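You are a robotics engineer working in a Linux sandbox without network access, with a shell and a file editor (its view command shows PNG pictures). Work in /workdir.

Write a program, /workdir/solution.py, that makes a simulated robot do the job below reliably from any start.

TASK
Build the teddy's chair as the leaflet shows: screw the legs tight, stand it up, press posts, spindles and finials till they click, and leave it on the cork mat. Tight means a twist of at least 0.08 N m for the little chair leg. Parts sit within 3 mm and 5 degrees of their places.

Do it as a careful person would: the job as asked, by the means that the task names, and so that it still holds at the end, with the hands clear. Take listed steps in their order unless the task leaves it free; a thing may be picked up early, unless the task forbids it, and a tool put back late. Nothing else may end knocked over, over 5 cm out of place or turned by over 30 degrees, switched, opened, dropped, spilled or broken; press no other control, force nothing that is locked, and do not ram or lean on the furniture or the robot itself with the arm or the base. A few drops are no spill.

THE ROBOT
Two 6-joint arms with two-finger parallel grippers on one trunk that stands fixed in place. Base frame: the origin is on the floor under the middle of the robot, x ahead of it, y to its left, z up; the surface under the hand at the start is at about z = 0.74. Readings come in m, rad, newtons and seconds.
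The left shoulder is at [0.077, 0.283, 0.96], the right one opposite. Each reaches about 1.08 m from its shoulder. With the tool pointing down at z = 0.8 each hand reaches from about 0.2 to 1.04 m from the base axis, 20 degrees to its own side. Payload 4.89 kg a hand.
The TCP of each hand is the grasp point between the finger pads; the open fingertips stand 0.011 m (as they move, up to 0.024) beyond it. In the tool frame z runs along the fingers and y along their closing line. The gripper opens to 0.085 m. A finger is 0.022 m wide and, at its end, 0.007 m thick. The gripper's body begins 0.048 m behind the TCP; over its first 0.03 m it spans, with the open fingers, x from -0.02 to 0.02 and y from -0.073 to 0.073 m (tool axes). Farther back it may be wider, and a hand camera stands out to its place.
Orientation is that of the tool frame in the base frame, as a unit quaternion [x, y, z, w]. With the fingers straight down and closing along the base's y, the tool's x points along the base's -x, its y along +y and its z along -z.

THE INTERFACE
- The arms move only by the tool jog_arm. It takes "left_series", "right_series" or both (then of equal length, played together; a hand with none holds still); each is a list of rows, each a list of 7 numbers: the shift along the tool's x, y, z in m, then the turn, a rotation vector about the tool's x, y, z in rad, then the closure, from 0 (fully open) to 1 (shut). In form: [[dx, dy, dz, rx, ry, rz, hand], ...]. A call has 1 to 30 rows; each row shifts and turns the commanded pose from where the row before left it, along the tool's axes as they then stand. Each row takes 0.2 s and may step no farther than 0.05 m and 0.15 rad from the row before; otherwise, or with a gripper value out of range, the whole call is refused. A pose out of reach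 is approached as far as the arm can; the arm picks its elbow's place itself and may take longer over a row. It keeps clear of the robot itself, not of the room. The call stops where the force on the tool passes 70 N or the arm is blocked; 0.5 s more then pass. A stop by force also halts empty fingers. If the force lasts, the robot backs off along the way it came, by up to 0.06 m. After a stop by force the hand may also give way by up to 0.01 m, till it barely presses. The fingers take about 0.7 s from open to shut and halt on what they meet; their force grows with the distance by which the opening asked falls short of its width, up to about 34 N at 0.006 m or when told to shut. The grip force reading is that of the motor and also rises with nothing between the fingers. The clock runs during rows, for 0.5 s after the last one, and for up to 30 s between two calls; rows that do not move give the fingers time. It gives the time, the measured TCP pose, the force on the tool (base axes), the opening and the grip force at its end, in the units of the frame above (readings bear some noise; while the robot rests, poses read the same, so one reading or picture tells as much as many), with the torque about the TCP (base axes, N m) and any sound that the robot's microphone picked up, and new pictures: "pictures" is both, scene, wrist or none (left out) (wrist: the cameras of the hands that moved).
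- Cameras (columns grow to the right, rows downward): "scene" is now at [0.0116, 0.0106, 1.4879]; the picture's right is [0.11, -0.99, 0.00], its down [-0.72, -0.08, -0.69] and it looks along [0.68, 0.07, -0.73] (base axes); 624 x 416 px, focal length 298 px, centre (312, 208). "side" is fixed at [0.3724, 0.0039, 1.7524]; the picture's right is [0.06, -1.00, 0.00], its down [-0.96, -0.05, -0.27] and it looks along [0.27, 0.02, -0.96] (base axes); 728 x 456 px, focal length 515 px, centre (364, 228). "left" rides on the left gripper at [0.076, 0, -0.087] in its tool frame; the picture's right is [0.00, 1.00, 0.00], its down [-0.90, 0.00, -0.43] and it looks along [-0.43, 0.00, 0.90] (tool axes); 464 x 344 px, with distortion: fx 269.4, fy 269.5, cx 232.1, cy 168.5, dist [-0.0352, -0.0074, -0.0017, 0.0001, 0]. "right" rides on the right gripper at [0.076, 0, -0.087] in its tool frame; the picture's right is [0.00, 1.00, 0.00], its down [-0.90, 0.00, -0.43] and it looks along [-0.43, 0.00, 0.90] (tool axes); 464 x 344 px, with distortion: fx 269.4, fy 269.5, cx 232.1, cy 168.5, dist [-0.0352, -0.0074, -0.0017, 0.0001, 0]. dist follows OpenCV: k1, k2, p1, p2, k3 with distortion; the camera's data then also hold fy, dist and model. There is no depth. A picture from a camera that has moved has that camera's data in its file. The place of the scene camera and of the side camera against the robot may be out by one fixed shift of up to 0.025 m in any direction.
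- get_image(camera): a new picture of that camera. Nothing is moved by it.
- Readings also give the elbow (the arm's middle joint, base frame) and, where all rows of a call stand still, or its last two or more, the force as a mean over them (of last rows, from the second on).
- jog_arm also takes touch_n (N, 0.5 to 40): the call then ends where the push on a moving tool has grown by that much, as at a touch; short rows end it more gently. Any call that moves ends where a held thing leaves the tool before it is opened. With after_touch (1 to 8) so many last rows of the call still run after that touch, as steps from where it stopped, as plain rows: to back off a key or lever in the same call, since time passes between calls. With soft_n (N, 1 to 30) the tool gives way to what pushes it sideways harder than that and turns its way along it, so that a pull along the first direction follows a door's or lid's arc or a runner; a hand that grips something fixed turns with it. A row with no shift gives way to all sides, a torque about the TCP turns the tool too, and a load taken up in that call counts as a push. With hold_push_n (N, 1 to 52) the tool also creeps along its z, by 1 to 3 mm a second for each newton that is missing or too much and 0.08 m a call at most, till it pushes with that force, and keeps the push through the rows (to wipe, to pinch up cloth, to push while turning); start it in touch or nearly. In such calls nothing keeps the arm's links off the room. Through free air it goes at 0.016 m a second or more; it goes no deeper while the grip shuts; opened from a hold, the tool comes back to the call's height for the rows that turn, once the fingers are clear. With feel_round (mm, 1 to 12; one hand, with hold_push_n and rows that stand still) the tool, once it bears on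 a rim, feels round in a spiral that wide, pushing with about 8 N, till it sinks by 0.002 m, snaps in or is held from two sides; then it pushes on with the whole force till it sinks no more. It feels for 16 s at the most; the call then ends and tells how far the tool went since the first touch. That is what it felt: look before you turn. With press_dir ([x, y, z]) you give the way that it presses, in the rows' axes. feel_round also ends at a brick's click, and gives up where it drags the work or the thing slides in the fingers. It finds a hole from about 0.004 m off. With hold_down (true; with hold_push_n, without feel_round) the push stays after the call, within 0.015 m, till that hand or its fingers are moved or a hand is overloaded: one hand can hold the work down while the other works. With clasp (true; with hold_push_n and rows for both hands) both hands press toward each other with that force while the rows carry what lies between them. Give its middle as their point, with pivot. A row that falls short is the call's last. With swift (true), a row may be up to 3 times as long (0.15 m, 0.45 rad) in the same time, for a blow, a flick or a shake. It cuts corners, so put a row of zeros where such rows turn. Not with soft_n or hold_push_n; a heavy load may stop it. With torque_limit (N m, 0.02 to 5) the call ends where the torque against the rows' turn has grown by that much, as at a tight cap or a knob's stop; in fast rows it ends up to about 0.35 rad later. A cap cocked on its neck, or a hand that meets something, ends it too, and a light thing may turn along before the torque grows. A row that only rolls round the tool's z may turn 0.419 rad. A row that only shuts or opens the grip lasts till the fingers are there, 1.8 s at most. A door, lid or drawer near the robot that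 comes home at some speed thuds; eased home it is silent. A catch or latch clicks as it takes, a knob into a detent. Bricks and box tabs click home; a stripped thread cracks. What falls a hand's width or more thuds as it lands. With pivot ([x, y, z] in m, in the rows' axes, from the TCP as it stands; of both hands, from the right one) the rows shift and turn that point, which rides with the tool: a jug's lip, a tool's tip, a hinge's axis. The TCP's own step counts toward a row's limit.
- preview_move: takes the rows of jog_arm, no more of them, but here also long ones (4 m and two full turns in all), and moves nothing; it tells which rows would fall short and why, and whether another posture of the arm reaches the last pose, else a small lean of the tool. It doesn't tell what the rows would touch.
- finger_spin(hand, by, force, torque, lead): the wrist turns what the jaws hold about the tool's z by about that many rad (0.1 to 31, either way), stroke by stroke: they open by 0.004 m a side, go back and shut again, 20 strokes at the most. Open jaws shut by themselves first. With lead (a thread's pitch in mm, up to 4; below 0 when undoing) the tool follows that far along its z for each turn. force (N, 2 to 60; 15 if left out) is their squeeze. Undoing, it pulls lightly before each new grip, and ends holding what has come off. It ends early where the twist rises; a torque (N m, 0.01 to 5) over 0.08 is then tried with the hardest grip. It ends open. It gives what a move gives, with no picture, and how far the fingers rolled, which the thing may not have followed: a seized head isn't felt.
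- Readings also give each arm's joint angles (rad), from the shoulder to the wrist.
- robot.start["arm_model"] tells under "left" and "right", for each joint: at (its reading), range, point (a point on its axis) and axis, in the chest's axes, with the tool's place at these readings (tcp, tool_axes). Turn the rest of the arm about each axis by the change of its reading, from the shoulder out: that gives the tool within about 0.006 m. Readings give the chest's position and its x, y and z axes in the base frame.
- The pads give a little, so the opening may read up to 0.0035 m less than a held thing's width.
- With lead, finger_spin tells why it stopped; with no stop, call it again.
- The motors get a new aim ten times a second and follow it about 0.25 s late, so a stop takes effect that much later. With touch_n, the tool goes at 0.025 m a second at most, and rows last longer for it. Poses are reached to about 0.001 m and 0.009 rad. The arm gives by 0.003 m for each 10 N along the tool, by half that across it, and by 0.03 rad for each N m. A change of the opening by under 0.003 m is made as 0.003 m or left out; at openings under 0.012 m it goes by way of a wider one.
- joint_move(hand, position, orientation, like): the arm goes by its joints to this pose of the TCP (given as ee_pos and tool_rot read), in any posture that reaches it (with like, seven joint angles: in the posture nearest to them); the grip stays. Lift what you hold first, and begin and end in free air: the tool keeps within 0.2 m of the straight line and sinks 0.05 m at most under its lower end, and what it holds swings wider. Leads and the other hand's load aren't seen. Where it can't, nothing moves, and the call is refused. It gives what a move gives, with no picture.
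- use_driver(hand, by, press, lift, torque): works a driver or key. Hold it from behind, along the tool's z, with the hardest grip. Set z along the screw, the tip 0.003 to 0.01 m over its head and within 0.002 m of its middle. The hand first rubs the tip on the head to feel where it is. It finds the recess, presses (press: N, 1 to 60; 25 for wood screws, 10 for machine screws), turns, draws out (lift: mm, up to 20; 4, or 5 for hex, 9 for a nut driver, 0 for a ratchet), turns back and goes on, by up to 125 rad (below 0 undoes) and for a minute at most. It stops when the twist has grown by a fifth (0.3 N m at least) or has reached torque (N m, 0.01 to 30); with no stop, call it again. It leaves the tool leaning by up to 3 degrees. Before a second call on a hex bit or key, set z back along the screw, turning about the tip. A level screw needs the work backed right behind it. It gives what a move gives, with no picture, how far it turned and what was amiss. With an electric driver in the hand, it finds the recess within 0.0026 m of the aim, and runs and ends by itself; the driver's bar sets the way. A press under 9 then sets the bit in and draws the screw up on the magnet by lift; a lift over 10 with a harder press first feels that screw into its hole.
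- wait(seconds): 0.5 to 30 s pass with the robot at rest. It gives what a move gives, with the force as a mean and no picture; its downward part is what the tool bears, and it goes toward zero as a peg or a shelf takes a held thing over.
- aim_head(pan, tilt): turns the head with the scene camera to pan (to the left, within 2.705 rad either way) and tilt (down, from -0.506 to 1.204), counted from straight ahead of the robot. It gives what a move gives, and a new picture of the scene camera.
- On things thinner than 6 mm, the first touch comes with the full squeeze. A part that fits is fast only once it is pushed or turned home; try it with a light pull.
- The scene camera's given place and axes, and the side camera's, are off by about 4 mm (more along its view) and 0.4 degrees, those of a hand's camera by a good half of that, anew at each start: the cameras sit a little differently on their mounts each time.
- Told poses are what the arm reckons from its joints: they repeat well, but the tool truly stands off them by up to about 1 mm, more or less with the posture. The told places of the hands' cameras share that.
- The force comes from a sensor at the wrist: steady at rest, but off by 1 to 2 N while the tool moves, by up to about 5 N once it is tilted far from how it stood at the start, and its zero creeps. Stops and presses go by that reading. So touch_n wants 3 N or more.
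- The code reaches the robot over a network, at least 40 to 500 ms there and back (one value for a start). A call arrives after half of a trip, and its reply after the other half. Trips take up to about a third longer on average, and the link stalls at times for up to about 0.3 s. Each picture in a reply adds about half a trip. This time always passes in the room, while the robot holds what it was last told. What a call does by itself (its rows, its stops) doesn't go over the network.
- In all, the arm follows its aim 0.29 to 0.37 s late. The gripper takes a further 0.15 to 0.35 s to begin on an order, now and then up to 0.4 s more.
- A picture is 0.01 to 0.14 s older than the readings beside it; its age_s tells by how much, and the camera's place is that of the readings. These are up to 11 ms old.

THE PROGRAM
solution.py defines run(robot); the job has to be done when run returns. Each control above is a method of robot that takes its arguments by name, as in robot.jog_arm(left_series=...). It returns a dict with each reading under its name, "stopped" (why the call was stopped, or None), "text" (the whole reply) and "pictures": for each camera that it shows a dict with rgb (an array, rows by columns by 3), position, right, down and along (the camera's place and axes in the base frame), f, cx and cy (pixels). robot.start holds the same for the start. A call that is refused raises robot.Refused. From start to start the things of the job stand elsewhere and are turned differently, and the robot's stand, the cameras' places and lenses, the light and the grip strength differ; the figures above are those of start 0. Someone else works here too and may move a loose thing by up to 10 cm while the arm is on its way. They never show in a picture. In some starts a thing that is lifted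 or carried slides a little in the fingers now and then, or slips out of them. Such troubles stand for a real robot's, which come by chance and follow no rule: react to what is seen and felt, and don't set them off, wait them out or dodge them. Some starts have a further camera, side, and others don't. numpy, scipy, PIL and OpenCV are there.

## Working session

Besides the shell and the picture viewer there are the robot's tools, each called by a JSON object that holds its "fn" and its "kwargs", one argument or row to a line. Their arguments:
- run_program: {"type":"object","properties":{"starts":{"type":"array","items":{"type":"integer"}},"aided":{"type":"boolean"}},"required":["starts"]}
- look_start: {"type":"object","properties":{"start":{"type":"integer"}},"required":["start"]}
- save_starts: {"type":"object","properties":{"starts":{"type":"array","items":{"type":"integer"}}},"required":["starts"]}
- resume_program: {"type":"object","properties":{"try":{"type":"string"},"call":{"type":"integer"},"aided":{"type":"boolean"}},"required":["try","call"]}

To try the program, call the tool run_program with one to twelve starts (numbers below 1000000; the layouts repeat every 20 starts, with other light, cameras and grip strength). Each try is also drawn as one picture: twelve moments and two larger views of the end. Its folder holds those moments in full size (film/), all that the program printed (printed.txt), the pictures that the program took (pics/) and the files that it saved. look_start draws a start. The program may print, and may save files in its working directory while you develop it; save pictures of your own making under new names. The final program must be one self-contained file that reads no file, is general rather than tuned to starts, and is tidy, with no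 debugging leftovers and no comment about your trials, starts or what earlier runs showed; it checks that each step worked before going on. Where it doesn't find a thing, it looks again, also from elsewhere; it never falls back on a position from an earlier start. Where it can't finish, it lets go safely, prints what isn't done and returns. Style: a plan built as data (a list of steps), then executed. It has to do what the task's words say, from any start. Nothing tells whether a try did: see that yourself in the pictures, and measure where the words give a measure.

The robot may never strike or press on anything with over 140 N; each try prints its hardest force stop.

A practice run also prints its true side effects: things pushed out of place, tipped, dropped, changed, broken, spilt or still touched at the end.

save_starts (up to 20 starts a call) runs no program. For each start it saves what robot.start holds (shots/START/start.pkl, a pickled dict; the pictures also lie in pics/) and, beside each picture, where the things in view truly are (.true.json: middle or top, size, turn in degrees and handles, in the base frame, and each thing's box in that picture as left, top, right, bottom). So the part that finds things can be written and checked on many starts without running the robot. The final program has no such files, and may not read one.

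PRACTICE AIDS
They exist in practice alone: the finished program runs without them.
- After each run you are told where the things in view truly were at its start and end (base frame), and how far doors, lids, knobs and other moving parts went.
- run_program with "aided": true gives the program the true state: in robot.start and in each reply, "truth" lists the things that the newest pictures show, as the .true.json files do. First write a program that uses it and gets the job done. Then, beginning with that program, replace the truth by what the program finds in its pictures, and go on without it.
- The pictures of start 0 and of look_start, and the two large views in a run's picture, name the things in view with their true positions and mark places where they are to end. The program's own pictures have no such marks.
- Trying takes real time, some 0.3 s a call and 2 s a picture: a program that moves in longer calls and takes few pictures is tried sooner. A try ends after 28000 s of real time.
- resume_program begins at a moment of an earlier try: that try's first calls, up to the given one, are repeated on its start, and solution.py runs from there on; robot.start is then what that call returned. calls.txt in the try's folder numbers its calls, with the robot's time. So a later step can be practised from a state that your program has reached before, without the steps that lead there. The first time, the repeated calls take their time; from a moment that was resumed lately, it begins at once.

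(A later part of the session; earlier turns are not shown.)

```bash
cd /workdir && cat dev/p6_handling.py
```

```text
# ---------------------------------------------------------------- getting a part into a hand

# Grip is the tool's frame in the part's; withdrawal the shift after which the rise over everything is free.
Grasp = namedtuple("Grasp", "cost arm grip opening withdrawal rise")
PAD = 11 * MM
HOP = UP * 6 * MM


def across(kind, side, way, pitch=0):
    """Tool axes, in the part's frame, for a hand that comes from this side, and the width it meets."""
    ahead = way * kind.lengthwise
    closing = np.cross(-side, ahead)
    width = 2 * (kind.shape.half[0] if kind.round else kind.shape.half @ np.abs(closing))
    return np.c_[ahead, closing, -side] @ turn("y", pitch), width


def sides(kind, first, step):
    return Rotation.from_rotvec(np.radians(np.arange(0, 360, step))[:, None] * kind.lengthwise).apply(first)


def side_holds(kind, way, pitch):
    """Costs and places of the TCP, along the part and along the tool's x and z, for pads that cross it."""
    cos, sin = np.cos(np.radians(pitch)), np.sin(np.radians(abs(pitch)))
    for spot, depth in itertools.product(kind.spots - kind.middle, mm(3, 4, 5.5, 7.5, 10)):
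        tip = (depth - PAD * sin) / cos
        contact = PAD / cos + min(PAD / cos, tip / sin if pitch else 1.0)
        if min(kind.length / 2 - abs(spot) + contact / 2, contact) > 4.5 * MM:
            yield (12 * MM / depth + abs(spot) / 0.1,
                   spot + way * np.sign(pitch) * (PAD / cos - contact / 2), 0.0, tip - FINGER_REACH)


def end_holds(kind, way, pitch):
    """The same for pads that lie along one end of the part."""
    usual = kind.shape.top - kind.hold + FINGER_REACH / 2 if kind.round else 40 * MM
    for inset, aside in itertools.product((*mm(6, 14, 26), usual), mm(0, 7, -7)):
        if 4 * MM < inset < kind.length / 2 + 5 * MM:
            yield (1 + 8 * MM / inset + abs(aside) / (5 * MM),
                   way * np.sign(pitch) * (inset - kind.length / 2), aside, -FINGER_REACH / 2)


def grips_on(kind, frame):
    """Grips on a part that is at this frame, each with a cost and the width to be gripped."""
    top = kind.nearest_side(frame.axes[2] * [1, 1, not kind.round] + 1e-9)
    for side, way, pitch in itertools.product(sides(kind, top, 12 if kind.round else 90), (1, -1), range(-90, 91, 15)):
        axes, width = across(kind, side, way, pitch)
        lean = 180 - Frame(axes=frame.axes @ axes).tilt
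        if lean < 78 and abs(frame.axes[2] @ axes[:, 1]) < 0.75 and (way > 0 or abs(pitch) < 90):
            holds = [*side_holds(kind, way, pitch)] if abs(pitch) < 80 else []
            holds += end_holds(kind, way, pitch) if abs(pitch) > 50 else []
            for cost, along, x, z in holds:
                origin = kind.shape.centre + along * kind.lengthwise + axes @ [x, 0, z]
                cost += lean / 25 + max(0, lean - 48) / 3 + min(abs(pitch), 90 - abs(pitch)) / 45
                yield cost, Frame(origin, axes), width


def can_meet(given, opening, taking, width):
    """Whether two hands can have these grips on a part at once, roughly square to each other."""
    return (-0.35 < taking.axes[:, 2] @ given.axes[:, 2] < 0.55
            and gap_between(given, opening, taking, width + 18 * MM) > 2 * MM)


def usual_taking(kind, given, opening):
    """The usual grip, or one a little off it, that a second hand can take while the first has this one."""
    shifts = mm([0, 0, 0], [0, 0, 4], [0, 0, 9.5]) if kind.round else np.outer((0, 7, -7, 14, -14), mm(1, 0, 0))
    facing = kind.spun("z", np.degrees(np.arctan2(*given.axes[1::-1, 2]))) if kind.round else Frame()
    grips = (facing @ like @ kind.grip.shifted(shift) for shift in shifts for like in kind.likenesses())
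    return next((grip for grip in grips if can_meet(given, opening, grip, kind.width)), None)


def passing_taking(kind, given, opening):
    """A grip across a round part that a second hand can take, and from which it can pass it back."""
    if not kind.round:
        return None
    for spot, side in itertools.product(kind.spots, sides(kind, unit(given.axes[:, 1] * [1, 1, 0]), 90)):
        axes, width = across(kind, side, -1)
        grip = Frame(spot * kind.lengthwise + side * FINGER_REACH / 2, axes)
        if can_meet(given, opening, grip, width) and usual_taking(kind, grip, width):
            return grip
    return None


def taking_grip(kind, given, opening):
    return usual_taking(kind, given, opening) or passing_taking(kind, given, opening)


def passes(kind, grip, width):
    """How many times the part changes hands on the way from this grip to the usual one; 3 if it cannot."""
    if kind.is_usual(grip):
        return 0
    return 1 if usual_taking(kind, grip, width) else 2 if passing_taking(kind, grip, width) else 3


def shoves(kind, frame):
    """Ways to shove a part: the point of its skin to push at, the direction, how far, and where it then lies."""
    centre, lengthwise = frame(kind.shape.centre), frame.axes @ kind.lengthwise
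    if kind is FINIAL or abs(lengthwise[2]) > 0.9:
        contacts = [(0.0, turn("z", yaw)[:, 0]) for yaw in range(0, 360, 45)]
    else:
        ahead = unit(lengthwise * [1, 1, 0])
        contacts = [(-0.5, ahead), (0.5, -ahead)]
        contacts += itertools.product((-0.45, -0.25, 0, 0.25, 0.45), np.outer((1, -1), np.cross(UP, ahead)))
    for (share, way), distance in itertools.product(contacts, mm(18, 40)):
        lever = share * kind.length * lengthwise
        moment, inertia = np.cross(lever, way)[2], kind.length ** 2 / 12
        impulse = distance / (inertia + moment ** 2)
        axes = turn("z", np.degrees(impulse * moment)) @ frame.axes
        after = Frame(centre + impulse * inertia * way - axes @ kind.shape.centre, axes)
        yield centre + lever - way * kind.girth * (abs(share) < 0.5), way, distance, after


class Handler(Mover):
    """Takes parts up, from their slots or from wherever they have come to lie."""

    def fetch(self, part):
        """Gets the part into a hand in the usual grip, unless it turns out to be in its place."""
        for _ in range(14):
            arm = self.holder_of(part)
            if arm or part.fitted:
                self.put_chair_back()
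            if part.fitted or arm and arm.holds_properly() and self.can_fit(arm, part):
                return
            if (arm and arm.misses < 3 and not arm.holds_properly()
                    and taking_grip(part.kind, arm.held.inverse(), arm.opening)):
                self.hand_over(arm)
            elif arm:
                self.lay_aside(arm)
            elif part.stray:
                self.retrieve(part)
            else:
                self.pick(part)
        raise Trouble(f"the {part.kind.name} does not come to hand")

    def can_fit(self, arm, part):
        over = self.seat(part.home.origin) + UP * (part.kind.hold + part.kind.lead)
        return arm.side == part.tray or arm.spare_reach(over) > 12 * MM

    def grip_for(self, part):
        """The part's usual grip, as nearly as the wrist can turn to it; the jaws then turn the part."""
        twist = self.arms[part.hand].posture(self.frame_of(part) @ part.kind.grip).twist
        return part.kind.grip.turned("z", twist - np.clip(twist, -ROLL_RANGE, ROLL_RANGE))

    def locate(self, part, grip):
        """Looks at the part from above this grip and gives its frame, or None if it is not there."""
        arm, kind = self.arms[part.hand], part.kind
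        above = self.frame_of(part) @ grip.at_height(max(kind.shape.top + 45 * MM, 110 * MM))
        view = self.look_from(arm, arm.within_reach(above))
        tray = self.trays[part.tray]
        fit = fit_outline([view], Model.of(TRAY, self.solids()), tray)
        log("tray", round(fit.share, 2), (fit.frame(part.slot.origin) - tray(part.slot.origin)) / MM)
        if fit.share > 0.6:
            self.trays[part.tray] = fit.frame
        guess = self.frame_of(part)
        blinds = self.obstacles(guess.origin, [part]) + self.floors()[2:]
        fit = find_level([view], Model.of(kind.shape, blinds), guess, 6 * MM, 0 if kind.round else 6)
        log("part", kind.name, round(fit.share, 2), guess.local(fit.frame.origin) / MM, round(wrap(fit.frame.yaw - guess.yaw), 2))
        if fit.share < 0.45:
            return None
        return guess if kind.round and guess.distance_to(fit.frame) < 1.5 * MM else fit.frame

    def pick(self, part):
        """Takes a part from its slot."""
        arm, kind, grip = self.arms[part.hand], part.kind, self.grip_for(part)
        arm.aim_opening(kind.width + 18 * MM)
        frame = self.locate(part, grip)
        if frame is None:
            tray = self.trays[part.tray]
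            self.find_tray(part.tray)
            if tray.distance_to(self.trays[part.tray]) < 4 * MM:
                part.stray, part.lost = self.frame_of(part), True
            return
        arm.move(frame @ grip.at_height(max(kind.shape.top, kind.hold) + FINGER_REACH + 8 * MM), pace=0.025)
        check(not arm.lower_to((frame @ grip).origin[2], touch=6, pace=4 * MM),
              f"something is in the way of the {kind.name}")
        arm.settle(frame @ grip)
        width = arm.grip(0)
        log("grip", width)
        check(abs(width - kind.width) < 2.5 * MM, f"the hand did not get a good hold of the {kind.name}")
        arm.take_hold(part, frame, kind.grip)
        arm.slide(UP * 24 * MM, 6 * MM)

    def let_go(self, arm, part):
        top = part.kind.extent(self.frame_of(part))[1]
        arm.grip(arm.opening + 14 * MM)
        arm.load = None
        arm.slide(UP * max(top + FINGER_REACH + 12 * MM - arm.tool.origin[2], 20 * MM), 20 * MM)

    def retrieve(self, part):
        """Finds a part that has strayed and takes it up as it lies, or else makes room for that."""
        frame, slot = self.search(part), self.trays[part.tray] @ part.slot
        if self.standing and part.kind.is_at(frame, self.seat @ part.home):
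            part.fitted = True
            return
        if part.kind.round and part.kind.is_at(frame, slot):
            frame = slot
        line = frame(part.kind.line())
        grasp = self.plan_grasp(part, frame)
        under = self.seat.local(line)
        by_chair = (self.standing and not self.chair_holder() and under[:, 2].mean() < -SEAT_THICKNESS
                    and SEAT_FACE.distance(under * [1, 1, 0]).min() < 60 * MM)
        twins = [twin for twin in self.parts if twin.kind is part.kind and not twin.fitted and not twin.stray]
        if grasp:
            self.take_up(part, frame, grasp)
        elif by_chair and self.handles():
            self.draw_chair_aside(line)
        elif by_chair and twins:
            part.slot, twins[0].slot, part.stray, twins[0].stray = twins[0].slot, part.slot, None, frame
        else:
            self.nudge(part, frame)

    def pusher(self, solids, point, way, distance):
        """A cost, a hand, its frame and its shift with which the shut fingers push this point so far that way."""
        heading = np.degrees(np.arctan2(way[1], way[0]))
        leans = sorted(itertools.product((0, 20, -20, 40, -40, 60, 75), (0, 15, -15, 30, -30)), key=np.linalg.norm)
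        for (pitch, roll), run_up, yaw in itertools.product(leans, mm(17, 50, 90), range(0, 360, 30)):
            axes = pointing_down(heading + yaw, pitch) @ turn("x", roll)
            rise = np.abs(axes[2]) @ [PAD, 7 * MM, 0] - 2.5 * MM
            tool = Frame(point - run_up * way + UP * rise, axes).backed(FINGER_REACH)
            push = (run_up + distance - 9 * MM) * way
            if all(hand_fits(solids, tool.shifted(shift), 0.0) for shift in np.linspace(push, 0 * push, 6)):
                for arm in sorted(self.free_arms(), key=lambda arm: arm.crossing(tool.origin)):
                    if (arm.reaches(tool) and arm.reaches(tool.shifted(push))
                            and arm.room(solids, tool, 0.0, np.r_[[push], self.descent(arm, tool)]) >= 0):
                        return np.hypot(pitch, roll) / 15 + run_up / 0.03, arm, tool, push
        return None

    def plan_nudge(self, part, frame):
        """The push after which the part can best be taken, or at least lies more in the open."""
        kind, line = part.kind, frame(part.kind.line())
        solids = self.obstacles(line[0], [part]) + self.floors() + self.backdrop()
        walls = [solid for solid in solids if box_corners(*solid)[:, 2].max() > kind.extent(frame)[0] + 3 * MM]
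        options = []
        for point, way, distance, after in shoves(kind, frame):
            pusher = self.pusher(solids, point, way, distance)
            if pusher:
                ending = after(kind.line())
                grasp = self.plan_grasp(part, after, 14)
                jams = clearance(walls, np.linspace(line, ending, 4)) < min(clearance(walls, line), kind.girth) - 2 * MM
                falls = clearance(solids, ending.mean(axis=0) - UP * (kind.girth + 15 * MM)) > 12 * MM
                room = np.mean([min(clearance(walls, point), 40 * MM) for point in ending])
                cost = (grasp.cost if grasp else 30) + 20 * jams + 12 * falls - room / (5 * MM)
                options.append((cost + pusher[0] + max(self.front() - ending[:, 0].min(), 0) / (3 * MM), *pusher[1:]))
                trace("shove", (point - line.mean(axis=0)) @ self.seat.axes / MM, way @ self.seat.axes, distance, grasp and grasp.cost, jams, falls, room / MM, pusher[0], options[-1][0])
        check(options, f"the {kind.name} lies where no hand gets at it")
        return min(options, key=lambda option: option[0])[1:]

    def nudge(self, part, frame):
        """Pushes a part that no hand can take as it lies."""
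        arm, tool, push = self.plan_nudge(part, frame)
        log("nudge", arm.side, tool, push / MM)
        arm.aim_opening(0.0)
        self.go(arm, tool.raised(45 * MM))
        arm.settle(tool.raised(45 * MM), tolerance=MM)
        for each in self.arms.values():
            each.dead_ends.append(tool)
        part.lost = True
        if arm.creep_to(tool, touch=3.5, pace=2.5 * MM):
            arm.slide(UP * 2 * MM, 2 * MM)
        arm.slide(push, 2.5 * MM, touch_n=8)
        arm.move(tool.raised(3 * MM), tool.raised(45 * MM), pace=8 * MM)

    def plan_grasp(self, part, frame, limit=np.inf):
        """The best way, of those that cost less than limit, to take the part as it lies."""
        kind, line = part.kind, frame(part.kind.line(24))
        centre, lengthwise = line.mean(axis=0), frame.axes @ kind.lengthwise
        floors, obstacles = self.floors(), self.obstacles(centre, [part]) + self.backdrop()
        if centre[2] > self.seat.origin[2]:
            floors.append(obstacles.pop(0))
        snug = min(clearance(obstacles, line), kind.girth) - 2.5 * MM
        free_lift = self.skyline() + 20 * MM - kind.extent(frame)[0]

        @lru_cache
        def withdrawals(direction):
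            paths = [np.linspace(0, 1, 9)[:, None] * (distance * np.array(direction) + HOP)
                     for distance in mm(0, 40, -40, 80, -80, 120, -120, 160, -160)]
            return [path for path in paths if clearance(obstacles, line + path[1:, None]) > snug
                    and clearance(floors, line + path[1:, None]) > -MM]

        def ways_out(arm, tool, opening):
            """Costs, withdrawals and rises on which both the hand and the part come clear."""
            level = unit(np.cross(tool.axes[:, 1], UP))
            direction = lengthwise if kind is not FINIAL and abs(lengthwise[2]) < 0.9 else level
            for path in withdrawals(tuple(direction.round(3))):
                entry = tool.shifted(path[-1])
                rise = self.descent(arm, entry, tool.origin[2] + free_lift, 7 * MM)
                leeway = clearance(obstacles, line + (path[-1] + rise[min(3, len(rise) - 1):])[:, None], kind.girth)
                if leeway > -MM and arm.reaches(entry):
                    shifts = np.r_[path, path[-1] + rise[::3]]
                    room = arm.room(obstacles, tool, opening, shifts)
                    if room > 0 and arm.room(floors, tool, opening, shifts) >= 0:
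                        yield (max(0, 12 * MM - room) / (3 * MM) + max(0, 9 * MM - leeway) / MM
                               + np.linalg.norm(path[-1] - HOP) / 0.03, path[-1], rise[-1])
                        if leeway > 9 * MM:
                            return

        best = None
        for cost, grip, width in sorted(grips_on(kind, frame), key=lambda option: option[0]):
            if cost > (best.cost if best else limit):
                break
            tool, opening = frame @ grip, width + 12 * MM
            if not hand_fits(floors + obstacles, tool, opening):
                continue
            for arm in self.free_arms():
                for toll, withdrawal, rise in ways_out(arm, tool, opening) if arm.reaches(tool) else ():
                    count = passes(kind, grip, width)
                    total = (cost + toll + arm.crossing(tool.origin) / 0.04 + 3 * count
                             + 9 * (not self.can_fit(self.other(arm) if count == 1 else arm, part)))
                    if not best or total < best.cost:
                        best = Grasp(total, arm, grip, opening, withdrawal, rise)
        return best

    def take_up(self, part, frame, grasp):
        arm, tool = grasp.arm, frame @ grasp.grip
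        log("grasp", round(grasp.cost, 1), arm.side, "lean", round(180 - tool.tilt), grasp.grip.origin / MM, grasp.grip.axes[:, 2], grasp.withdrawal / MM, arm.posture(tool)[:2])
        entry = tool.shifted(grasp.withdrawal)
        above = entry.shifted(unit(grasp.rise) * min(45 * MM, np.linalg.norm(grasp.rise)))
        arm.aim_opening(grasp.opening)
        self.go(arm, entry.shifted(grasp.rise))
        arm.move(above)
        arm.settle(above, tolerance=MM)
        arm.dead_ends.append(tool)
        if arm.creep_to(entry) or arm.creep_to(tool, touch=3.5, pace=2 * MM):
            log("touched", (arm.tool.origin - tool.origin) / MM)
            check(arm.tool.distance_to(tool) < 5 * MM, f"something is in the way of the {part.kind.name}")
            arm.slide(UP * 1.5 * MM, 2 * MM)
        else:
            arm.settle(tool)
        width, part.lost = arm.grip(0), True
        log("grip", width, (arm.tool.origin - tool.origin) / MM)
        check(4 * MM < width < grasp.opening - 9 * MM, f"the hand did not get a good hold of the {part.kind.name}")
        arm.dead_ends.pop()
        arm.take_hold(part, frame, grasp.grip)
        arm.move(entry, pace=8 * MM)
        arm.move(entry.shifted(grasp.rise), pace=12 * MM)

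    def lay_aside(self, arm):
        """Puts what the hand holds down beside its tray, or an upright rod back into its slot."""
        part, kind = arm.load, arm.load.kind
        up = kind.nearest_side(arm.held.local(arm.held.origin - UP))
        ahead = kind.lengthwise if abs(up @ kind.lengthwise) < 0.5 else np.eye(3)[0]
        resting = Frame(axes=[ahead, np.cross(up, ahead), up])
        resting = resting.shifted(-resting(kind.shape.centre) * [1, 1, 0] - UP * kind.extent(resting)[0])
        spot = self.spare_spot(arm)
        solids, options = self.obstacles(spot.origin, [part]), []
        frames = [spot.turned("z", yaw) @ resting for yaw in (0, 180, 25, -25, 155, -155, 50, -50, 130, -130)]
        if not kind.stands and kind.is_usual(arm.held.inverse()) and arm.side == part.tray:
            frames.insert(0, self.trays[part.tray] @ part.slot)
        for frame in frames:
            tool = frame @ arm.held.inverse()
            if (arm.reaches(tool) and (kind.round or frame.tilt > 45 or arm.reaches(frame @ kind.grip))
                    and arm.room(solids, tool, arm.opening, self.descent(arm, tool)) > 3 * MM):
                options.append(tool)
        upright = Frame(spot.origin + UP * (FINGER_REACH + 10 * MM), pointing_down(arm.bearing(spot.origin)))
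        tool = options[0] if options else arm.within_reach(upright, 60 * MM)
        above = arm.within_reach(tool.raised(kind.length if arm.misses else 55 * MM))
        self.go(arm, above)
        if not arm.creep_to(tool.raised(25 * MM), touch=4):
            arm.settle(tool.raised(25 * MM), tolerance=MM)
            arm.lower_to(tool.origin[2] - 8 * MM, pace=2.5 * MM)
        log("laid", (arm.tool.origin - tool.origin) / MM)
        part.stray = self.frame_of(part)
        self.let_go(arm, part)

    def meeting_place(self, giver, given, taking):
        """The part's frame in free air at which both hands, leaning toward each other, reach it."""
        taker, kind = self.other(giver), giver.load.kind
        down, leftward = (unit(given.axes[:, 2] + sign * taking.axes[:, 2]) for sign in (1, -1))
        leftward *= -giver.sign
        upright = Frame(axes=[np.cross(down, leftward), leftward, -down])
        upright = upright.shifted(-upright((given.origin + taking.origin) / 2))
        first, last = self.trays["left"].origin, self.mat.origin * [1, 0, 0] - mm(60, 0, 0)
        for share, yaw in itertools.product(np.linspace(0, 1, 9), (0, 20, -20, 40, -40)):
            frame = Frame.level(first + share * (last - first), yaw).at_height(self.skyline() + 0.11) @ upright
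            if (giver.reaches(frame @ given) and taker.reaches(frame @ taking, ROLL_RANGE - 35)
                    and taker.reaches((frame @ taking).backed(0.12))):
                return frame
        raise Trouble(f"the hands cannot meet to pass the {kind.name}")

    def hand_over(self, giver):
        """The other hand looks at the part in this one and takes it over, unless it sits quite otherwise."""
        part, kind, taker = giver.load, giver.load.kind, self.other(giver)
        given = giver.held.inverse()
        grip = taking_grip(kind, given, giver.opening)
        frame = self.meeting_place(giver, given, grip)
        self.go(giver, frame @ given)
        away = max(-grip.local(kind.line())[:, 2].min(), 0) + FINGER_REACH + 45 * MM
        views = []
        taker.aim_opening(FULL_OPENING)
        for yaw in (-35, 35):
            taker.travel((frame @ grip).backed(away).turned("z", yaw), 0.0)
            views.append(taker.look())
        self.examine(giver, views)
        planned, frame = frame @ grip, giver.tool @ giver.held
        grip = taking_grip(kind, giver.held.inverse(), giver.opening)
        if not grip or planned.angle_to(frame @ grip) > 15:
            return taker.back_off(70 * MM)
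        taker.aim_opening(max(kind.width, 15 * MM) + 18 * MM)
        taker.travel((frame @ grip).backed(away), 0.0)
        taker.move((frame @ grip).backed(away - 25 * MM), pace=0.015)
        taker.settle((frame @ grip).backed(away - 25 * MM))
        check(not taker.creep_to(frame @ grip), f"something is in the way of the {kind.name}")
        taker.settle(frame @ grip)
        width = taker.grip(0)
        log("taken", width, taker.reading("force"), giver.reading("force"))
        check(4 * MM < width and (abs(width - kind.width) < 3 * MM or not kind.is_usual(grip)),
              f"the hand did not get a good hold of the {kind.name}")
        giver.load = None
        taker.take_hold(part, frame, grip)
        giver.grip(giver.opening + 14 * MM)
        giver.back_off(max(-given.local(kind.line())[:, 2].min(), 0) + 60 * MM)

    def examine(self, arm, views):
        """Finds how the part sits in this hand, from the other hand's views."""
        kind, tool = arm.load.kind, arm.tool
        fingers = [(FINGER, tool @ Frame([0, side * (arm.opening / 2 + 4 * MM), 0])) for side in (1, -1)]
        model = Model.of(kind.shape, fingers)
        pad = tool @ Frame(UP * 16 * MM)
        shifts, fits = grid(*(3 * MM + 0.35 * kind.length * kind.lengthwise), step=1.5 * MM), []
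        for swing in (12, 90):
            frames = [pad.turned("y", pitch) @ pad.inverse() @ tool @ arm.held for pitch in range(-swing, swing + 1, 3)]
            found = [search_outline(views, model, [frame], shifts @ frame.axes.T) for frame in frames]
            frame, _ = max(found, key=lambda pair: pair[1])
            fits.append(fit_outline(views, model, frame, range(5 if kind.round else 6), (2.5, 1.5, 1, 1)))
            if fits[-1].share > 0.6:
                break
        fit = max(fits, key=lambda found: found.share)
        log("examined", [round(f.share, 2) for f in fits], (tool @ arm.held).local(fit.frame.origin) / MM, (tool @ arm.held).angle_to(fit.frame)); true_part(arm.load, fit.frame)
        check(fit.share > 0.4, f"the {kind.name} is not seen well in the hand")
        arm.held = tool.inverse() @ fit.frame
```

```bash
cd /workdir && cat dev/p5_search.py; cat tmp/x4.py; cat tmp/x5.py
```

```text
# ---------------------------------------------------------------- looking for a part that went astray

class Finder(Bench):
    """Looks for lost parts."""

    def chair_holder(self):
        return next((arm for arm in self.arms.values() if arm.has_chair), None)

    def free_arms(self):
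        return [arm for arm in self.arms.values() if not arm.load and not arm.has_chair]

    def nearest_arm(self):
        return max(self.free_arms(), key=lambda arm: arm.sign * self.seat.origin[1])

    def obstacles(self, near, but=()):
        """What stands about near this point, the other hand included where it has the chair."""
        solids = [self.seat_solid(), *self.solids(but)]
        solids += [(HAND_SHAPE, arm.tool) for arm in self.arms.values() if arm.has_chair]
        return [(shape, frame) for shape, frame in solids if shape.distance(frame.local(near)) < 0.4]

    def lookouts(self, arm, swing):
        """Places from which the hand sees its half of the table: two toward the chair, and then the rest."""
        seat, tray = (frame.at_height(TABLE).origin for frame in (self.seat, self.trays[arm.side]))
        aside = mm(0, arm.sign, 0)
        for point, yaw, pitch in ((seat + 60 * aside, -80, 5), (seat, -15, 12), (tray - 30 * aside, 0, -15),
                                  (tray - 140 * aside - mm(90, 0, 0), 0, -15), (tray + mm(240, 0, 0), 0, 10),
                                  (tray + 200 * aside, 0, -15)):
            place = outlook(point, arm.sign * (yaw + swing), pitch, 0.46)
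            place = arm.within_reach(place.at_height(max(place.origin[2], self.clear_height(arm))))
            if arm.reaches(place):
                yield place

    def sockets(self, part):
        """The empty slots and holes that the part could have fallen into."""
        twins = [twin for twin in self.parts if twin.kind is part.kind]
        return ([self.trays[twin.tray] @ twin.slot for twin in twins if twin.fitted or twin.stray]
                + [self.seat @ twin.home.raised(3 * MM * (not part.kind.stands)) for twin in twins if not twin.fitted])

    def spot_on_chair(self, kind, views, blinds):
        """Fits a flat part on the seat or across the armrests, where its colour does not give it away."""
        views = varied_views([view for view in views if view.shows(self.seat.origin)] or views, self.seat.origin, 4)
        attitudes = [kind.spun("x", roll) for roll in ((0, 90) if kind is RAIL else (0,))]
        frames = [self.seat.raised(level - kind.extent(attitude)[0]).turned("z", yaw) @ attitude
                  for level in (0, ARMREST_HEIGHT + ARMREST_SHAPE.top) for attitude in attitudes
                  for yaw in range(0, 180, 3)]
        frame, _ = search_outline(views, Model.of(kind.shape), frames, grid(90 * MM, 90 * MM, 0, step=2.5 * MM))
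        return fit_freely(views, kind, frame, blinds)

    def suspects(self, part):
        """Looks all over the table; gives the frames at which the part may be, the likeliest first."""
        if not self.chair_holder():
            self.follow_seat(self.nearest_arm(), self.view_seat(self.nearest_arm()))
        views = [self.look_about(arm, place) for arm in self.free_arms()
                 for place in self.lookouts(arm, (0, -40, 40)[part.hunts % 3])]
        part.hunts += 1
        self.leaflet = find_level(views, LEAFLET_MODEL, self.leaflet, 30 * MM, 4).frame
        kind, seat, floors, others = part.kind, self.seat_solid(), self.floors(), self.solids([part])
        blinds = [seat, *others, *floors[2:]]
        scans = [Scan(view, kind, others, seat, floors[1:], self.backdrop()) for view in views]
        fits = sightings(scans, [seat, *floors], self.backdrop(), blinds)
        if not kind.round:
            fits.append(self.spot_on_chair(kind, views, blinds))
        for socket in self.sockets(part):
            centre = socket(kind.shape.centre)
            showing = [view for view in views
                       if view.shows(centre) and in_sight(blinds, centre, view.camera.origin, -MM)]
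            if showing:
                fits.append(fit_outline(varied_views(showing, centre), Model.of(kind.shape, blinds), socket, range(3)))
        log("suspects", [(round(float(f.share), 2), (f.frame(kind.shape.centre) / MM).round()) for f in fits]); true_part(part, None)
        fits.sort(key=lambda fit: -fit.share)
        return [fit.frame for fit in fits[:4] if fit.share > 0.4]

    def vantages(self, part, frame):
        """A hand and two places, well apart, from which it sees much of the part from nearby."""
        line, lengthwise = frame(part.kind.line()), frame.axes @ part.kind.lengthwise
        centre = line.mean(axis=0)
        obstacles, options = self.obstacles(centre, [part]), []
        solids = obstacles + self.floors() + self.backdrop()
        nearest = max(0.14, 1.15 * part.kind.length)
        for arm, yaw, pitch in itertools.product(self.free_arms(), range(0, 360, 30), (-15, 5, 25)):
            for distance in nearest * 1.25 ** np.arange(7):
                place = outlook(centre, yaw, pitch, distance)
                if arm.reaches(place) and arm.room(solids, place, FULL_OPENING, self.descent(arm, place)) > 15 * MM:
                    eye = place(CAMERA_PLACE)
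                    seen = in_sight(obstacles, line, eye, -MM).mean()
                    merit = seen ** 2 / (distance + 2 * arm.crossing(place.origin))
                    options.append((merit, arm, place, np.cross(unit(eye - centre), lengthwise)))
                    break
        pairs = [(min(a[0], b[0]) * min(np.linalg.norm(np.cross(a[3], b[3])), 0.7), a[1], [a[2], b[2]])
                 for a, b in itertools.combinations(options, 2) if a[1] is b[1]]
        return max(pairs, key=lambda pair: pair[0], default=(0, None, []))[1:]

    def descent(self, arm, place, height=0.0, step=25 * MM):
        """The shifts through which the hand comes down to this place, from this height at least."""
        top = arm.within_reach(place.at_height(max(place.origin[2], self.clear_height(arm), height)))
        return np.linspace(0, 1, 2 + int(top.distance_to(place) / step))[:, None] * (top.origin - place.origin)

    def look_about(self, arm, place):
        arm.aim_opening(FULL_OPENING)
        return self.look_from(arm, place)

    def look_closely(self, part, frame):
        arm, places = self.vantages(part, frame)
        if not places:
            return Fit(frame, 0.0, ())
        views = [self.look_about(arm, place) for place in places]
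        fit = fit_freely(views, part.kind, frame, self.obstacles(frame.origin, [part]) + self.floors()[2:])
        log("closely", arm.side, fit); true_part(part, fit.frame)
        return fit if self.may_lie_at(part, fit.frame) else fit._replace(share=0.0)

    def may_lie_at(self, part, frame):
        """Whether the part would be over the table there, borne by something, and not inside it."""
        centre, line, girth = frame(part.kind.shape.centre), frame(part.kind.line()), part.kind.girth
        solids = [self.seat_solid(), *self.solids([part]), *self.floors(), *self.backdrop()]
        return (centre[0] > self.front() - 0.15 and clearance(self.backdrop(), centre) > girth / 2
                and clearance(solids, centre) > -2 * MM and clearance(solids, line) < girth + 9 * MM)

    def search(self, part):
        """Gives the frame of a part that has strayed. A doubtful sighting counts only after several hunts."""
        kind = part.kind
        fit = None if part.lost else self.look_closely(part, part.stray)
        if not fit or fit.share < 0.6:
            part.lost, fits = True, [fit] if fit else []
            for frame in self.suspects(part):
                fits.append(self.look_closely(part, frame))
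                if fits[-1].share > 0.72:
                    break
            fit = max(fits, key=lambda found: found.share, default=None)
            check(fit and fit.share > max(0.48, 0.72 - 0.06 * part.hunts), f"the {kind.name} is not to be found")
        frame = kind.likest(fit.frame, Frame())
        if kind.stands and frame.tilt < (8 if kind.round else 2.5):
            frame = Frame.level(frame(kind.shape.centre) - kind.shape.centre, frame.yaw)
        part.stray, part.lost = frame, False
        return frame
exec(open('/workdir/dev/off.py').read())
C=[c for c in pickle.load(open('/workdir/tmp/heldviews.pkl','rb')) if c['part']==13]
def view(c): return View(c['picture'],Frame(*c['tool']),Frame(*c['mount']),c['opening'])
TIP=Board(rectangle(mm(3.8,3.8),1.85*MM),-0.01*MM,0.0,key=RED,spacing=0.4*MM)
BODY=Board(rectangle(mm(168,18),6*MM),0.0,RAIL_THICKNESS,pegs=RAIL_PEGS,spacing=2*MM)
model=Model([(BODY,Frame()),(TIP,Frame(mm(66,0,34)))])
if __name__=='__main__':
  for c in C:
    v=view(c); f0=v.tool@Frame(*c['held'])
    f0=RAIL.likest(f0,v.tool@RAIL.grip.inverse())
    shifts=grid(24*MM,0,12*MM,step=0.8*MM)-UP*8*MM
    t=time.time()
    frame,rating=search_outline([v],model,[f0],shifts@f0.axes.T)
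    e=lambda fit:(f0.local(fit.frame.origin)/MM, np.degrees(Rotation.from_matrix(f0.axes.T@fit.frame.axes).as_rotvec())[1:], fit.shares)
    a=fit_outline([v],model,frame,(0,1,2,5),(1.5,1,0.8)); b=fit_outline([v],model,a.frame,(0,1,2,4,5),(1.5,1,0.8))
    print(c['run'],c['n'],f0.local(frame.origin)[::2]/MM,round(rating,2),'|',*e(a),'|',*e(b)[:2],c['true'][16:45],[x[-22:] for x in c['after'][:1]])
exec(open('/workdir/tmp/x4.py').read().split("if __name__")[0])
ims=[]
for c in C:
    if (c['run'],c['n']) not in (('023_start23',819),('051_start52',1028),('023_start25',803)): continue
    v=view(c); f0=RAIL.likest(v.tool@Frame(*c['held']),v.tool@RAIL.grip.inverse())
    shifts=grid(24*MM,0,12*MM,step=MM)-UP*8*MM
    t=time.time()
    frame,rating=search_outline([v],model,[f0.turned('y',p) for p in range(-15,16,3)],shifts@f0.axes.T)
    b=fit_outline([v],model,frame,(0,1,2,4,5),(2,1.5,1,0.8))
    print(c['run'],c['old'],c['true'],round(rating,2),f0.local(b.frame.origin)/MM,np.degrees(Rotation.from_matrix(f0.axes.T@b.frame.axes).as_rotvec()),b.share,b.shares,time.time()-t)
    ims.append(draw(v,[(model,b.frame)],3,flip=False)[:,450:950])
cv2.imwrite('tmp/a.png',np.hstack(ims))
```

```bash
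cd /workdir && cat dev/p3_parts.py
```

```text
# ---------------------------------------------------------------- the kit

TABLE = 0.74
MAT_TOP = TABLE + 4 * MM
TRAY_TOP = TABLE + 20 * MM
MAT_SIZE = mm(206, 246)
TRAY_SIZE = mm(250, 190)


def rectangle(size, radius):
    return np.array([[x * size[0] / 2, y * size[1] / 2, radius] for x, y in ((1, 1), (-1, 1), (-1, -1), (1, -1))])


MAT = Board(rectangle(MAT_SIZE, MM), TABLE - MAT_TOP, 0.0, spacing=6 * MM)
TABLE_TOP = Board(rectangle(mm(4000, 4000), MM), TABLE - 0.1, TABLE, spacing=1.0)
FINGER = Board(rectangle(mm(22, 8), MM), -20 * MM, FINGER_REACH)
HAND_SHAPE = Lathe(mm((-300, 100), (0, 100)), spacing=50 * MM)
LEAFLET = Board(rectangle(mm(297, 420), MM), -2 * MM, 0.0, key=-WARM, spacing=8 * MM)
LEAFLET_STAND = Board(rectangle(mm(297, 420), MM), -60 * MM, 0.0, spacing=30 * MM)
LEAFLET_SLANT = Frame(UP * 2 * MM, turn("y", -61.5)) @ Frame(mm(148.5, 0, 0))
LEAFLET_MODEL = Model([(LEAFLET, LEAFLET_SLANT)])
TRAY = Board(rectangle(TRAY_SIZE, 8 * MM), TABLE - TRAY_TOP, 0.0, key=-WARM, spacing=5 * MM)

# The seat's frame lies on whichever face is up, with x toward the chair's back.
SEAT_THICKNESS = 18 * MM
SEAT_CORNERS = mm([80, 85, 22], [-80, 85, 36], [-80, -85, 36], [80, -85, 22])
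LEG_HOLES = mm([-42, 48, 3], [42, -48, 3], [-42, -48, 3], [42, 48, 3])
BACK_HOLES = mm([58, -66, 5.5], [58, 66, 5.5])
FRONT_HOLES = mm([-35, -66, 5.5], [-35, 66, 5.5])
SPINDLE_HOLES = mm([58, -32, 3.5], [58, 0, 3.5], [58, 32, 3.5])
OTHER_FACE = Frame(-UP * SEAT_THICKNESS, turn("x", 180))
SEAT_UNDERSIDE = Board(SEAT_CORNERS, -SEAT_THICKNESS, 0.0, LEG_HOLES, spacing=6 * MM)
SEAT_FACE = Board(SEAT_CORNERS, -SEAT_THICKNESS, 0.0, [*BACK_HOLES, *FRONT_HOLES, *SPINDLE_HOLES], spacing=6 * MM)

POST_FOOT = [(-12, 3.2), (-8.5, 5), (0, 5), (0, 8.5), (4, 8.5), (10, 7), (24, 8.8), (45, 6.1), (53, 8.5), (60, 8.5)]
POST_HEAD = [(110, 6), (125, 6), (125, 4), (136.5, 4), (140, 2.5)]
ARMREST_HEIGHT, RAIL_HEIGHT, RAIL_THICKNESS = mm(60, 125, 26)
BIG_HOLE = mm(51.5, 0, 0)

LEG_SHAPE = Lathe(mm((-9, 3), (0, 3), (0, 10), (4, 9.8), (11, 8.2), (15, 10), (17.5, 10.2), (22, 8.7), (32, 9.6),
                     (45, 11.2), (55, 10.4), (66, 8.7), (76, 7.9), (79.5, 10.3), (83, 8.3), (88, 9.4), (125, 6.6)))
SEAT_HEIGHT = LEG_SHAPE.top + SEAT_THICKNESS
LEG_COLLAR_SHAPE = Lathe(np.c_[LEG_SHAPE.heights, LEG_SHAPE.radii][:8], 0.8 * MM)
BACK_POST_SHAPE = Lathe(mm(*POST_FOOT, (60, 6), *POST_HEAD))
POST_HEAD_SHAPE = Lathe(mm(*POST_HEAD), spacing=0.5 * MM)
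ARM_POST_SHAPE = Lathe(mm(*POST_FOOT, (60, 4), (66.5, 4), (70, 2.5)), spacing=2 * MM)
SPINDLE_SHAPE = Lathe(mm((-12, 1.6), (-9, 3), (0, 3), (0, 5), (38, 6.2), (102, 4.8), (125, 4.5), (125, 3), (130.5, 3),
                         (133.5, 1.5)))
FINIAL_SHAPE = Lathe(mm((0, 8), (4, 8), (6, 6), (11, 8.9), (15, 9.3), (19.5, 8), (23, 4.6), (24.5, 1.5)), MM)
ARMREST_SHAPE = Board(mm([64.5, 11.2, 10], [-64.5, 13.7, 12], [-64.5, -13.7, 12], [64.5, -11.2, 10]), 0.0, 10 * MM,
                      holes=mm([-41.5, 0, 4.5]), bores=mm([51.5, 0, 6.5]), spacing=3 * MM)
RAIL_PEGS = [(Lathe(mm((0, 3), (6.5, 3), (8, 2)), 1.5 * MM), Frame(mm(x, 0, 26))) for x in (-66, 66)]
RAIL_SHAPE = Board(rectangle(mm(168, 18), 6 * MM), 0.0, RAIL_THICKNESS, pegs=RAIL_PEGS, spacing=3 * MM)


class Kind:
    """A sort of part; the measures are given in mm.

    Hold is the TCP's height over its foot in the usual grip, which has the camera on its +x side.
    Width is what the jaws read there, and lead the height over its place at which it first meets
    the chair. Spots are places along its length to take it by when it lies. Slack is the room
    that is left under it in case it slides in the fingers.
    """

    def __init__(self, name, shape, hold, width, lead, spots):
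        self.name, self.shape, self.spots = name, shape, mm(*spots)
        self.hold, self.width, self.lead = mm(hold, width, lead)
        self.grip = Frame(UP * self.hold, pointing_down(180))
        self.round = isinstance(shape, Lathe)
        self.lengthwise = np.eye(3)[np.argmax(shape.half)]
        self.middle, self.length = shape.centre @ self.lengthwise, 2 * shape.half.max()
        self.stands = shape.bottom == 0
        self.slack = 22 * MM if self.stands else shape.top - self.hold + 18 * MM
        self.girth = np.median(np.interp(self.line()[:, 2], shape.heights, shape.radii) if self.round else shape.half)

    def spun(self, axis, degrees):
        """The part turned about its middle, in its own frame."""
        axes = turn(axis, degrees)
        return Frame(self.shape.centre - axes @ self.shape.centre, axes)

    def likenesses(self):
        """Turns that leave the part the same."""
        if self.round:
            return [self.spun("z", yaw) for yaw in (0, 180, 90, -90)]
        return [Frame(), self.spun("z" if self.shape.pegs else "x", 180)]

    def likest(self, frame, wanted):
        """Of the frames that put the part as this one does, the one that is turned most like wanted."""
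        if self.round:
            (a, b, _), (c, d, _), _ = frame.axes.T @ wanted.axes
            return frame.turned("z", np.degrees(np.arctan2(c - b, a + d)))
        return min((frame @ likeness for likeness in self.likenesses()), key=wanted.angle_to)

    def is_at(self, frame, place):
        """Whether the part, found at this frame, sits in this place."""
        return (np.abs(place.local(frame.origin) / [1, 1, 2]).max() < 2 * MM
                and self.likest(frame, place).angle_to(place) < 6)

    def is_usual(self, grip):
        """Whether the part can be fitted when the tool has this frame in the part's."""
        usual = self.grip.inverse()
        miss = self.grip @ self.likest(grip.inverse(), usual)
        play = (5 + (25 if self.stands else 35) * self.lengthwise) * MM
        return miss.angle_to(Frame()) < 10 and np.all(np.abs(miss.origin) < play)

    @cached_property
    def attitudes(self):
        """Turns that leave the part looking much the same."""
        if not self.round:
            return [self.spun("x", roll) @ self.spun("y", flip) for roll in range(0, 180, 15) for flip in (0, 180)]
        if self.length > 4 * self.girth:
            return [Frame(), self.spun("y", 180)]
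        return [Frame(), *(self.spun("yz", (tilt, heading)) for tilt in (55, 90, 125) for heading in range(0, 360, 24))]

    def along(self, centre, lengthwise):
        """A frame that puts its middle at this point and its length this way."""
        side = unit(np.cross(UP, lengthwise) + 1e-9 * np.cross((1, 0, 0), lengthwise))
        up = np.cross(lengthwise, side)
        axes = np.c_[-up, side, lengthwise] if self.round else np.c_[lengthwise, side, up]
        return Frame(centre - axes @ self.shape.centre, axes)

    def line(self, count=12):
        """Points from end to end along its middle."""
        return self.shape.centre + np.linspace(-1, 1, count)[:, None] * self.lengthwise * self.shape.half

    def extent(self, frame):
        """How low and how high it reaches when it is at this frame."""
        reach = np.abs(frame.axes[2]) * self.shape.half
        reach = np.hypot(*reach[:2]) + reach[2] if self.round else reach.sum()
        return frame(self.shape.centre)[2] + np.array([-reach, reach])

    def nearest_side(self, direction):
        """The way out of its long side or its top that is nearest to this one, in its own frame."""
        if self.round and direction[2] < 0.9:
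            return unit(direction * [1, 1, 0])
        k = 1 + np.argmax(np.abs(direction[1:]))
        return np.eye(3)[k] * np.sign(direction[k])


LEG = Kind("leg", LEG_SHAPE, 85, 20.4, 9, (10, 25, 42, 65, 85, 110))
BACK_POST = Kind("back post", BACK_POST_SHAPE, 97, 11.6, 12, (2, 14, 24, 52, 75, 97, 118))
ARM_POST = Kind("short post", ARM_POST_SHAPE, 42, 16.5, 12, (0, 24, 55))
ARMREST = Kind("armrest", ARMREST_SHAPE, 22, 25.5, 80, (-50, -25, 0, 25, 50))
SPINDLE = Kind("spindle", SPINDLE_SHAPE, 92, 10.6, 12, (10, 25, 42, 70, 95, 115))
RAIL = Kind("top rail", RAIL_SHAPE, 28, 17.7, 15, (-46, -20, 0, 20, 46))
FINIAL = Kind("finial", FINIAL_SHAPE, 26, 18.2, 8, (-6, 15))


class Part:
    """A part with its slot in the frame of its tray and its home in the frame of the seat.

    Stray is where it was last known to be, if not in its slot, hunts how often the table has been
    searched for it, and turned how far it is screwed in.
    """

    def __init__(self, kind, tray, slot, home):
        self.kind, self.tray, self.hand = kind, tray, tray
        self.slot, self.home = (Frame.level(mm(*pose[:3]), pose[3]) for pose in (slot, home))
        self.stray, self.hunts, self.turned = None, 0, 0.0
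        self.lost = self.fitted = False


def kit():
    """All parts in the leaflet's order; slots and homes are x, y, z in mm and a yaw."""
    return [
        Part(LEG, "left", (20, -10, 0, 180), (-42, 48, 0, 180)),
        Part(LEG, "left", (20, 55, 0, 180), (42, -48, 0, 180)),
        Part(LEG, "left", (85, -10, 0, 180), (-42, -48, 0, 180)),
        Part(LEG, "left", (85, 55, 0, 180), (42, 48, 0, 180)),
        Part(BACK_POST, "right", (90, 60, 0, 180), (58, -66, 0, 0)),
        Part(BACK_POST, "right", (90, -60, 0, 180), (58, 66, 0, 0)),
        Part(ARM_POST, "right", (-25, 60, 0, 180), (-35, -66, 0, -90)),
        Part(ARM_POST, "right", (-25, -60, 0, 180), (-35, 66, 0, 90)),
        Part(ARMREST, "left", (-45, 20, 8, 90), (6.5, 66, 60, 0)),
        Part(ARMREST, "left", (45, -68, 8, 0), (6.5, -66, 60, 0)),
        Part(SPINDLE, "right", (33, 60, 0, 180), (58, -32, 0, 90)),
        Part(SPINDLE, "right", (33, -60, 0, 180), (58, 0, 0, 90)),
        Part(SPINDLE, "right", (60, 0, 0, 180), (58, 32, 0, 90)),
        Part(RAIL, "right", (-90, 0, 0, 90), (58, 0, 125, 90)),
        Part(FINIAL, "left", (-98, -45, 0, 180), (58, 66, 151, 0)),
        Part(FINIAL, "left", (-98, 45, 0, 180), (58, -66, 151, 0)),
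    ]
```

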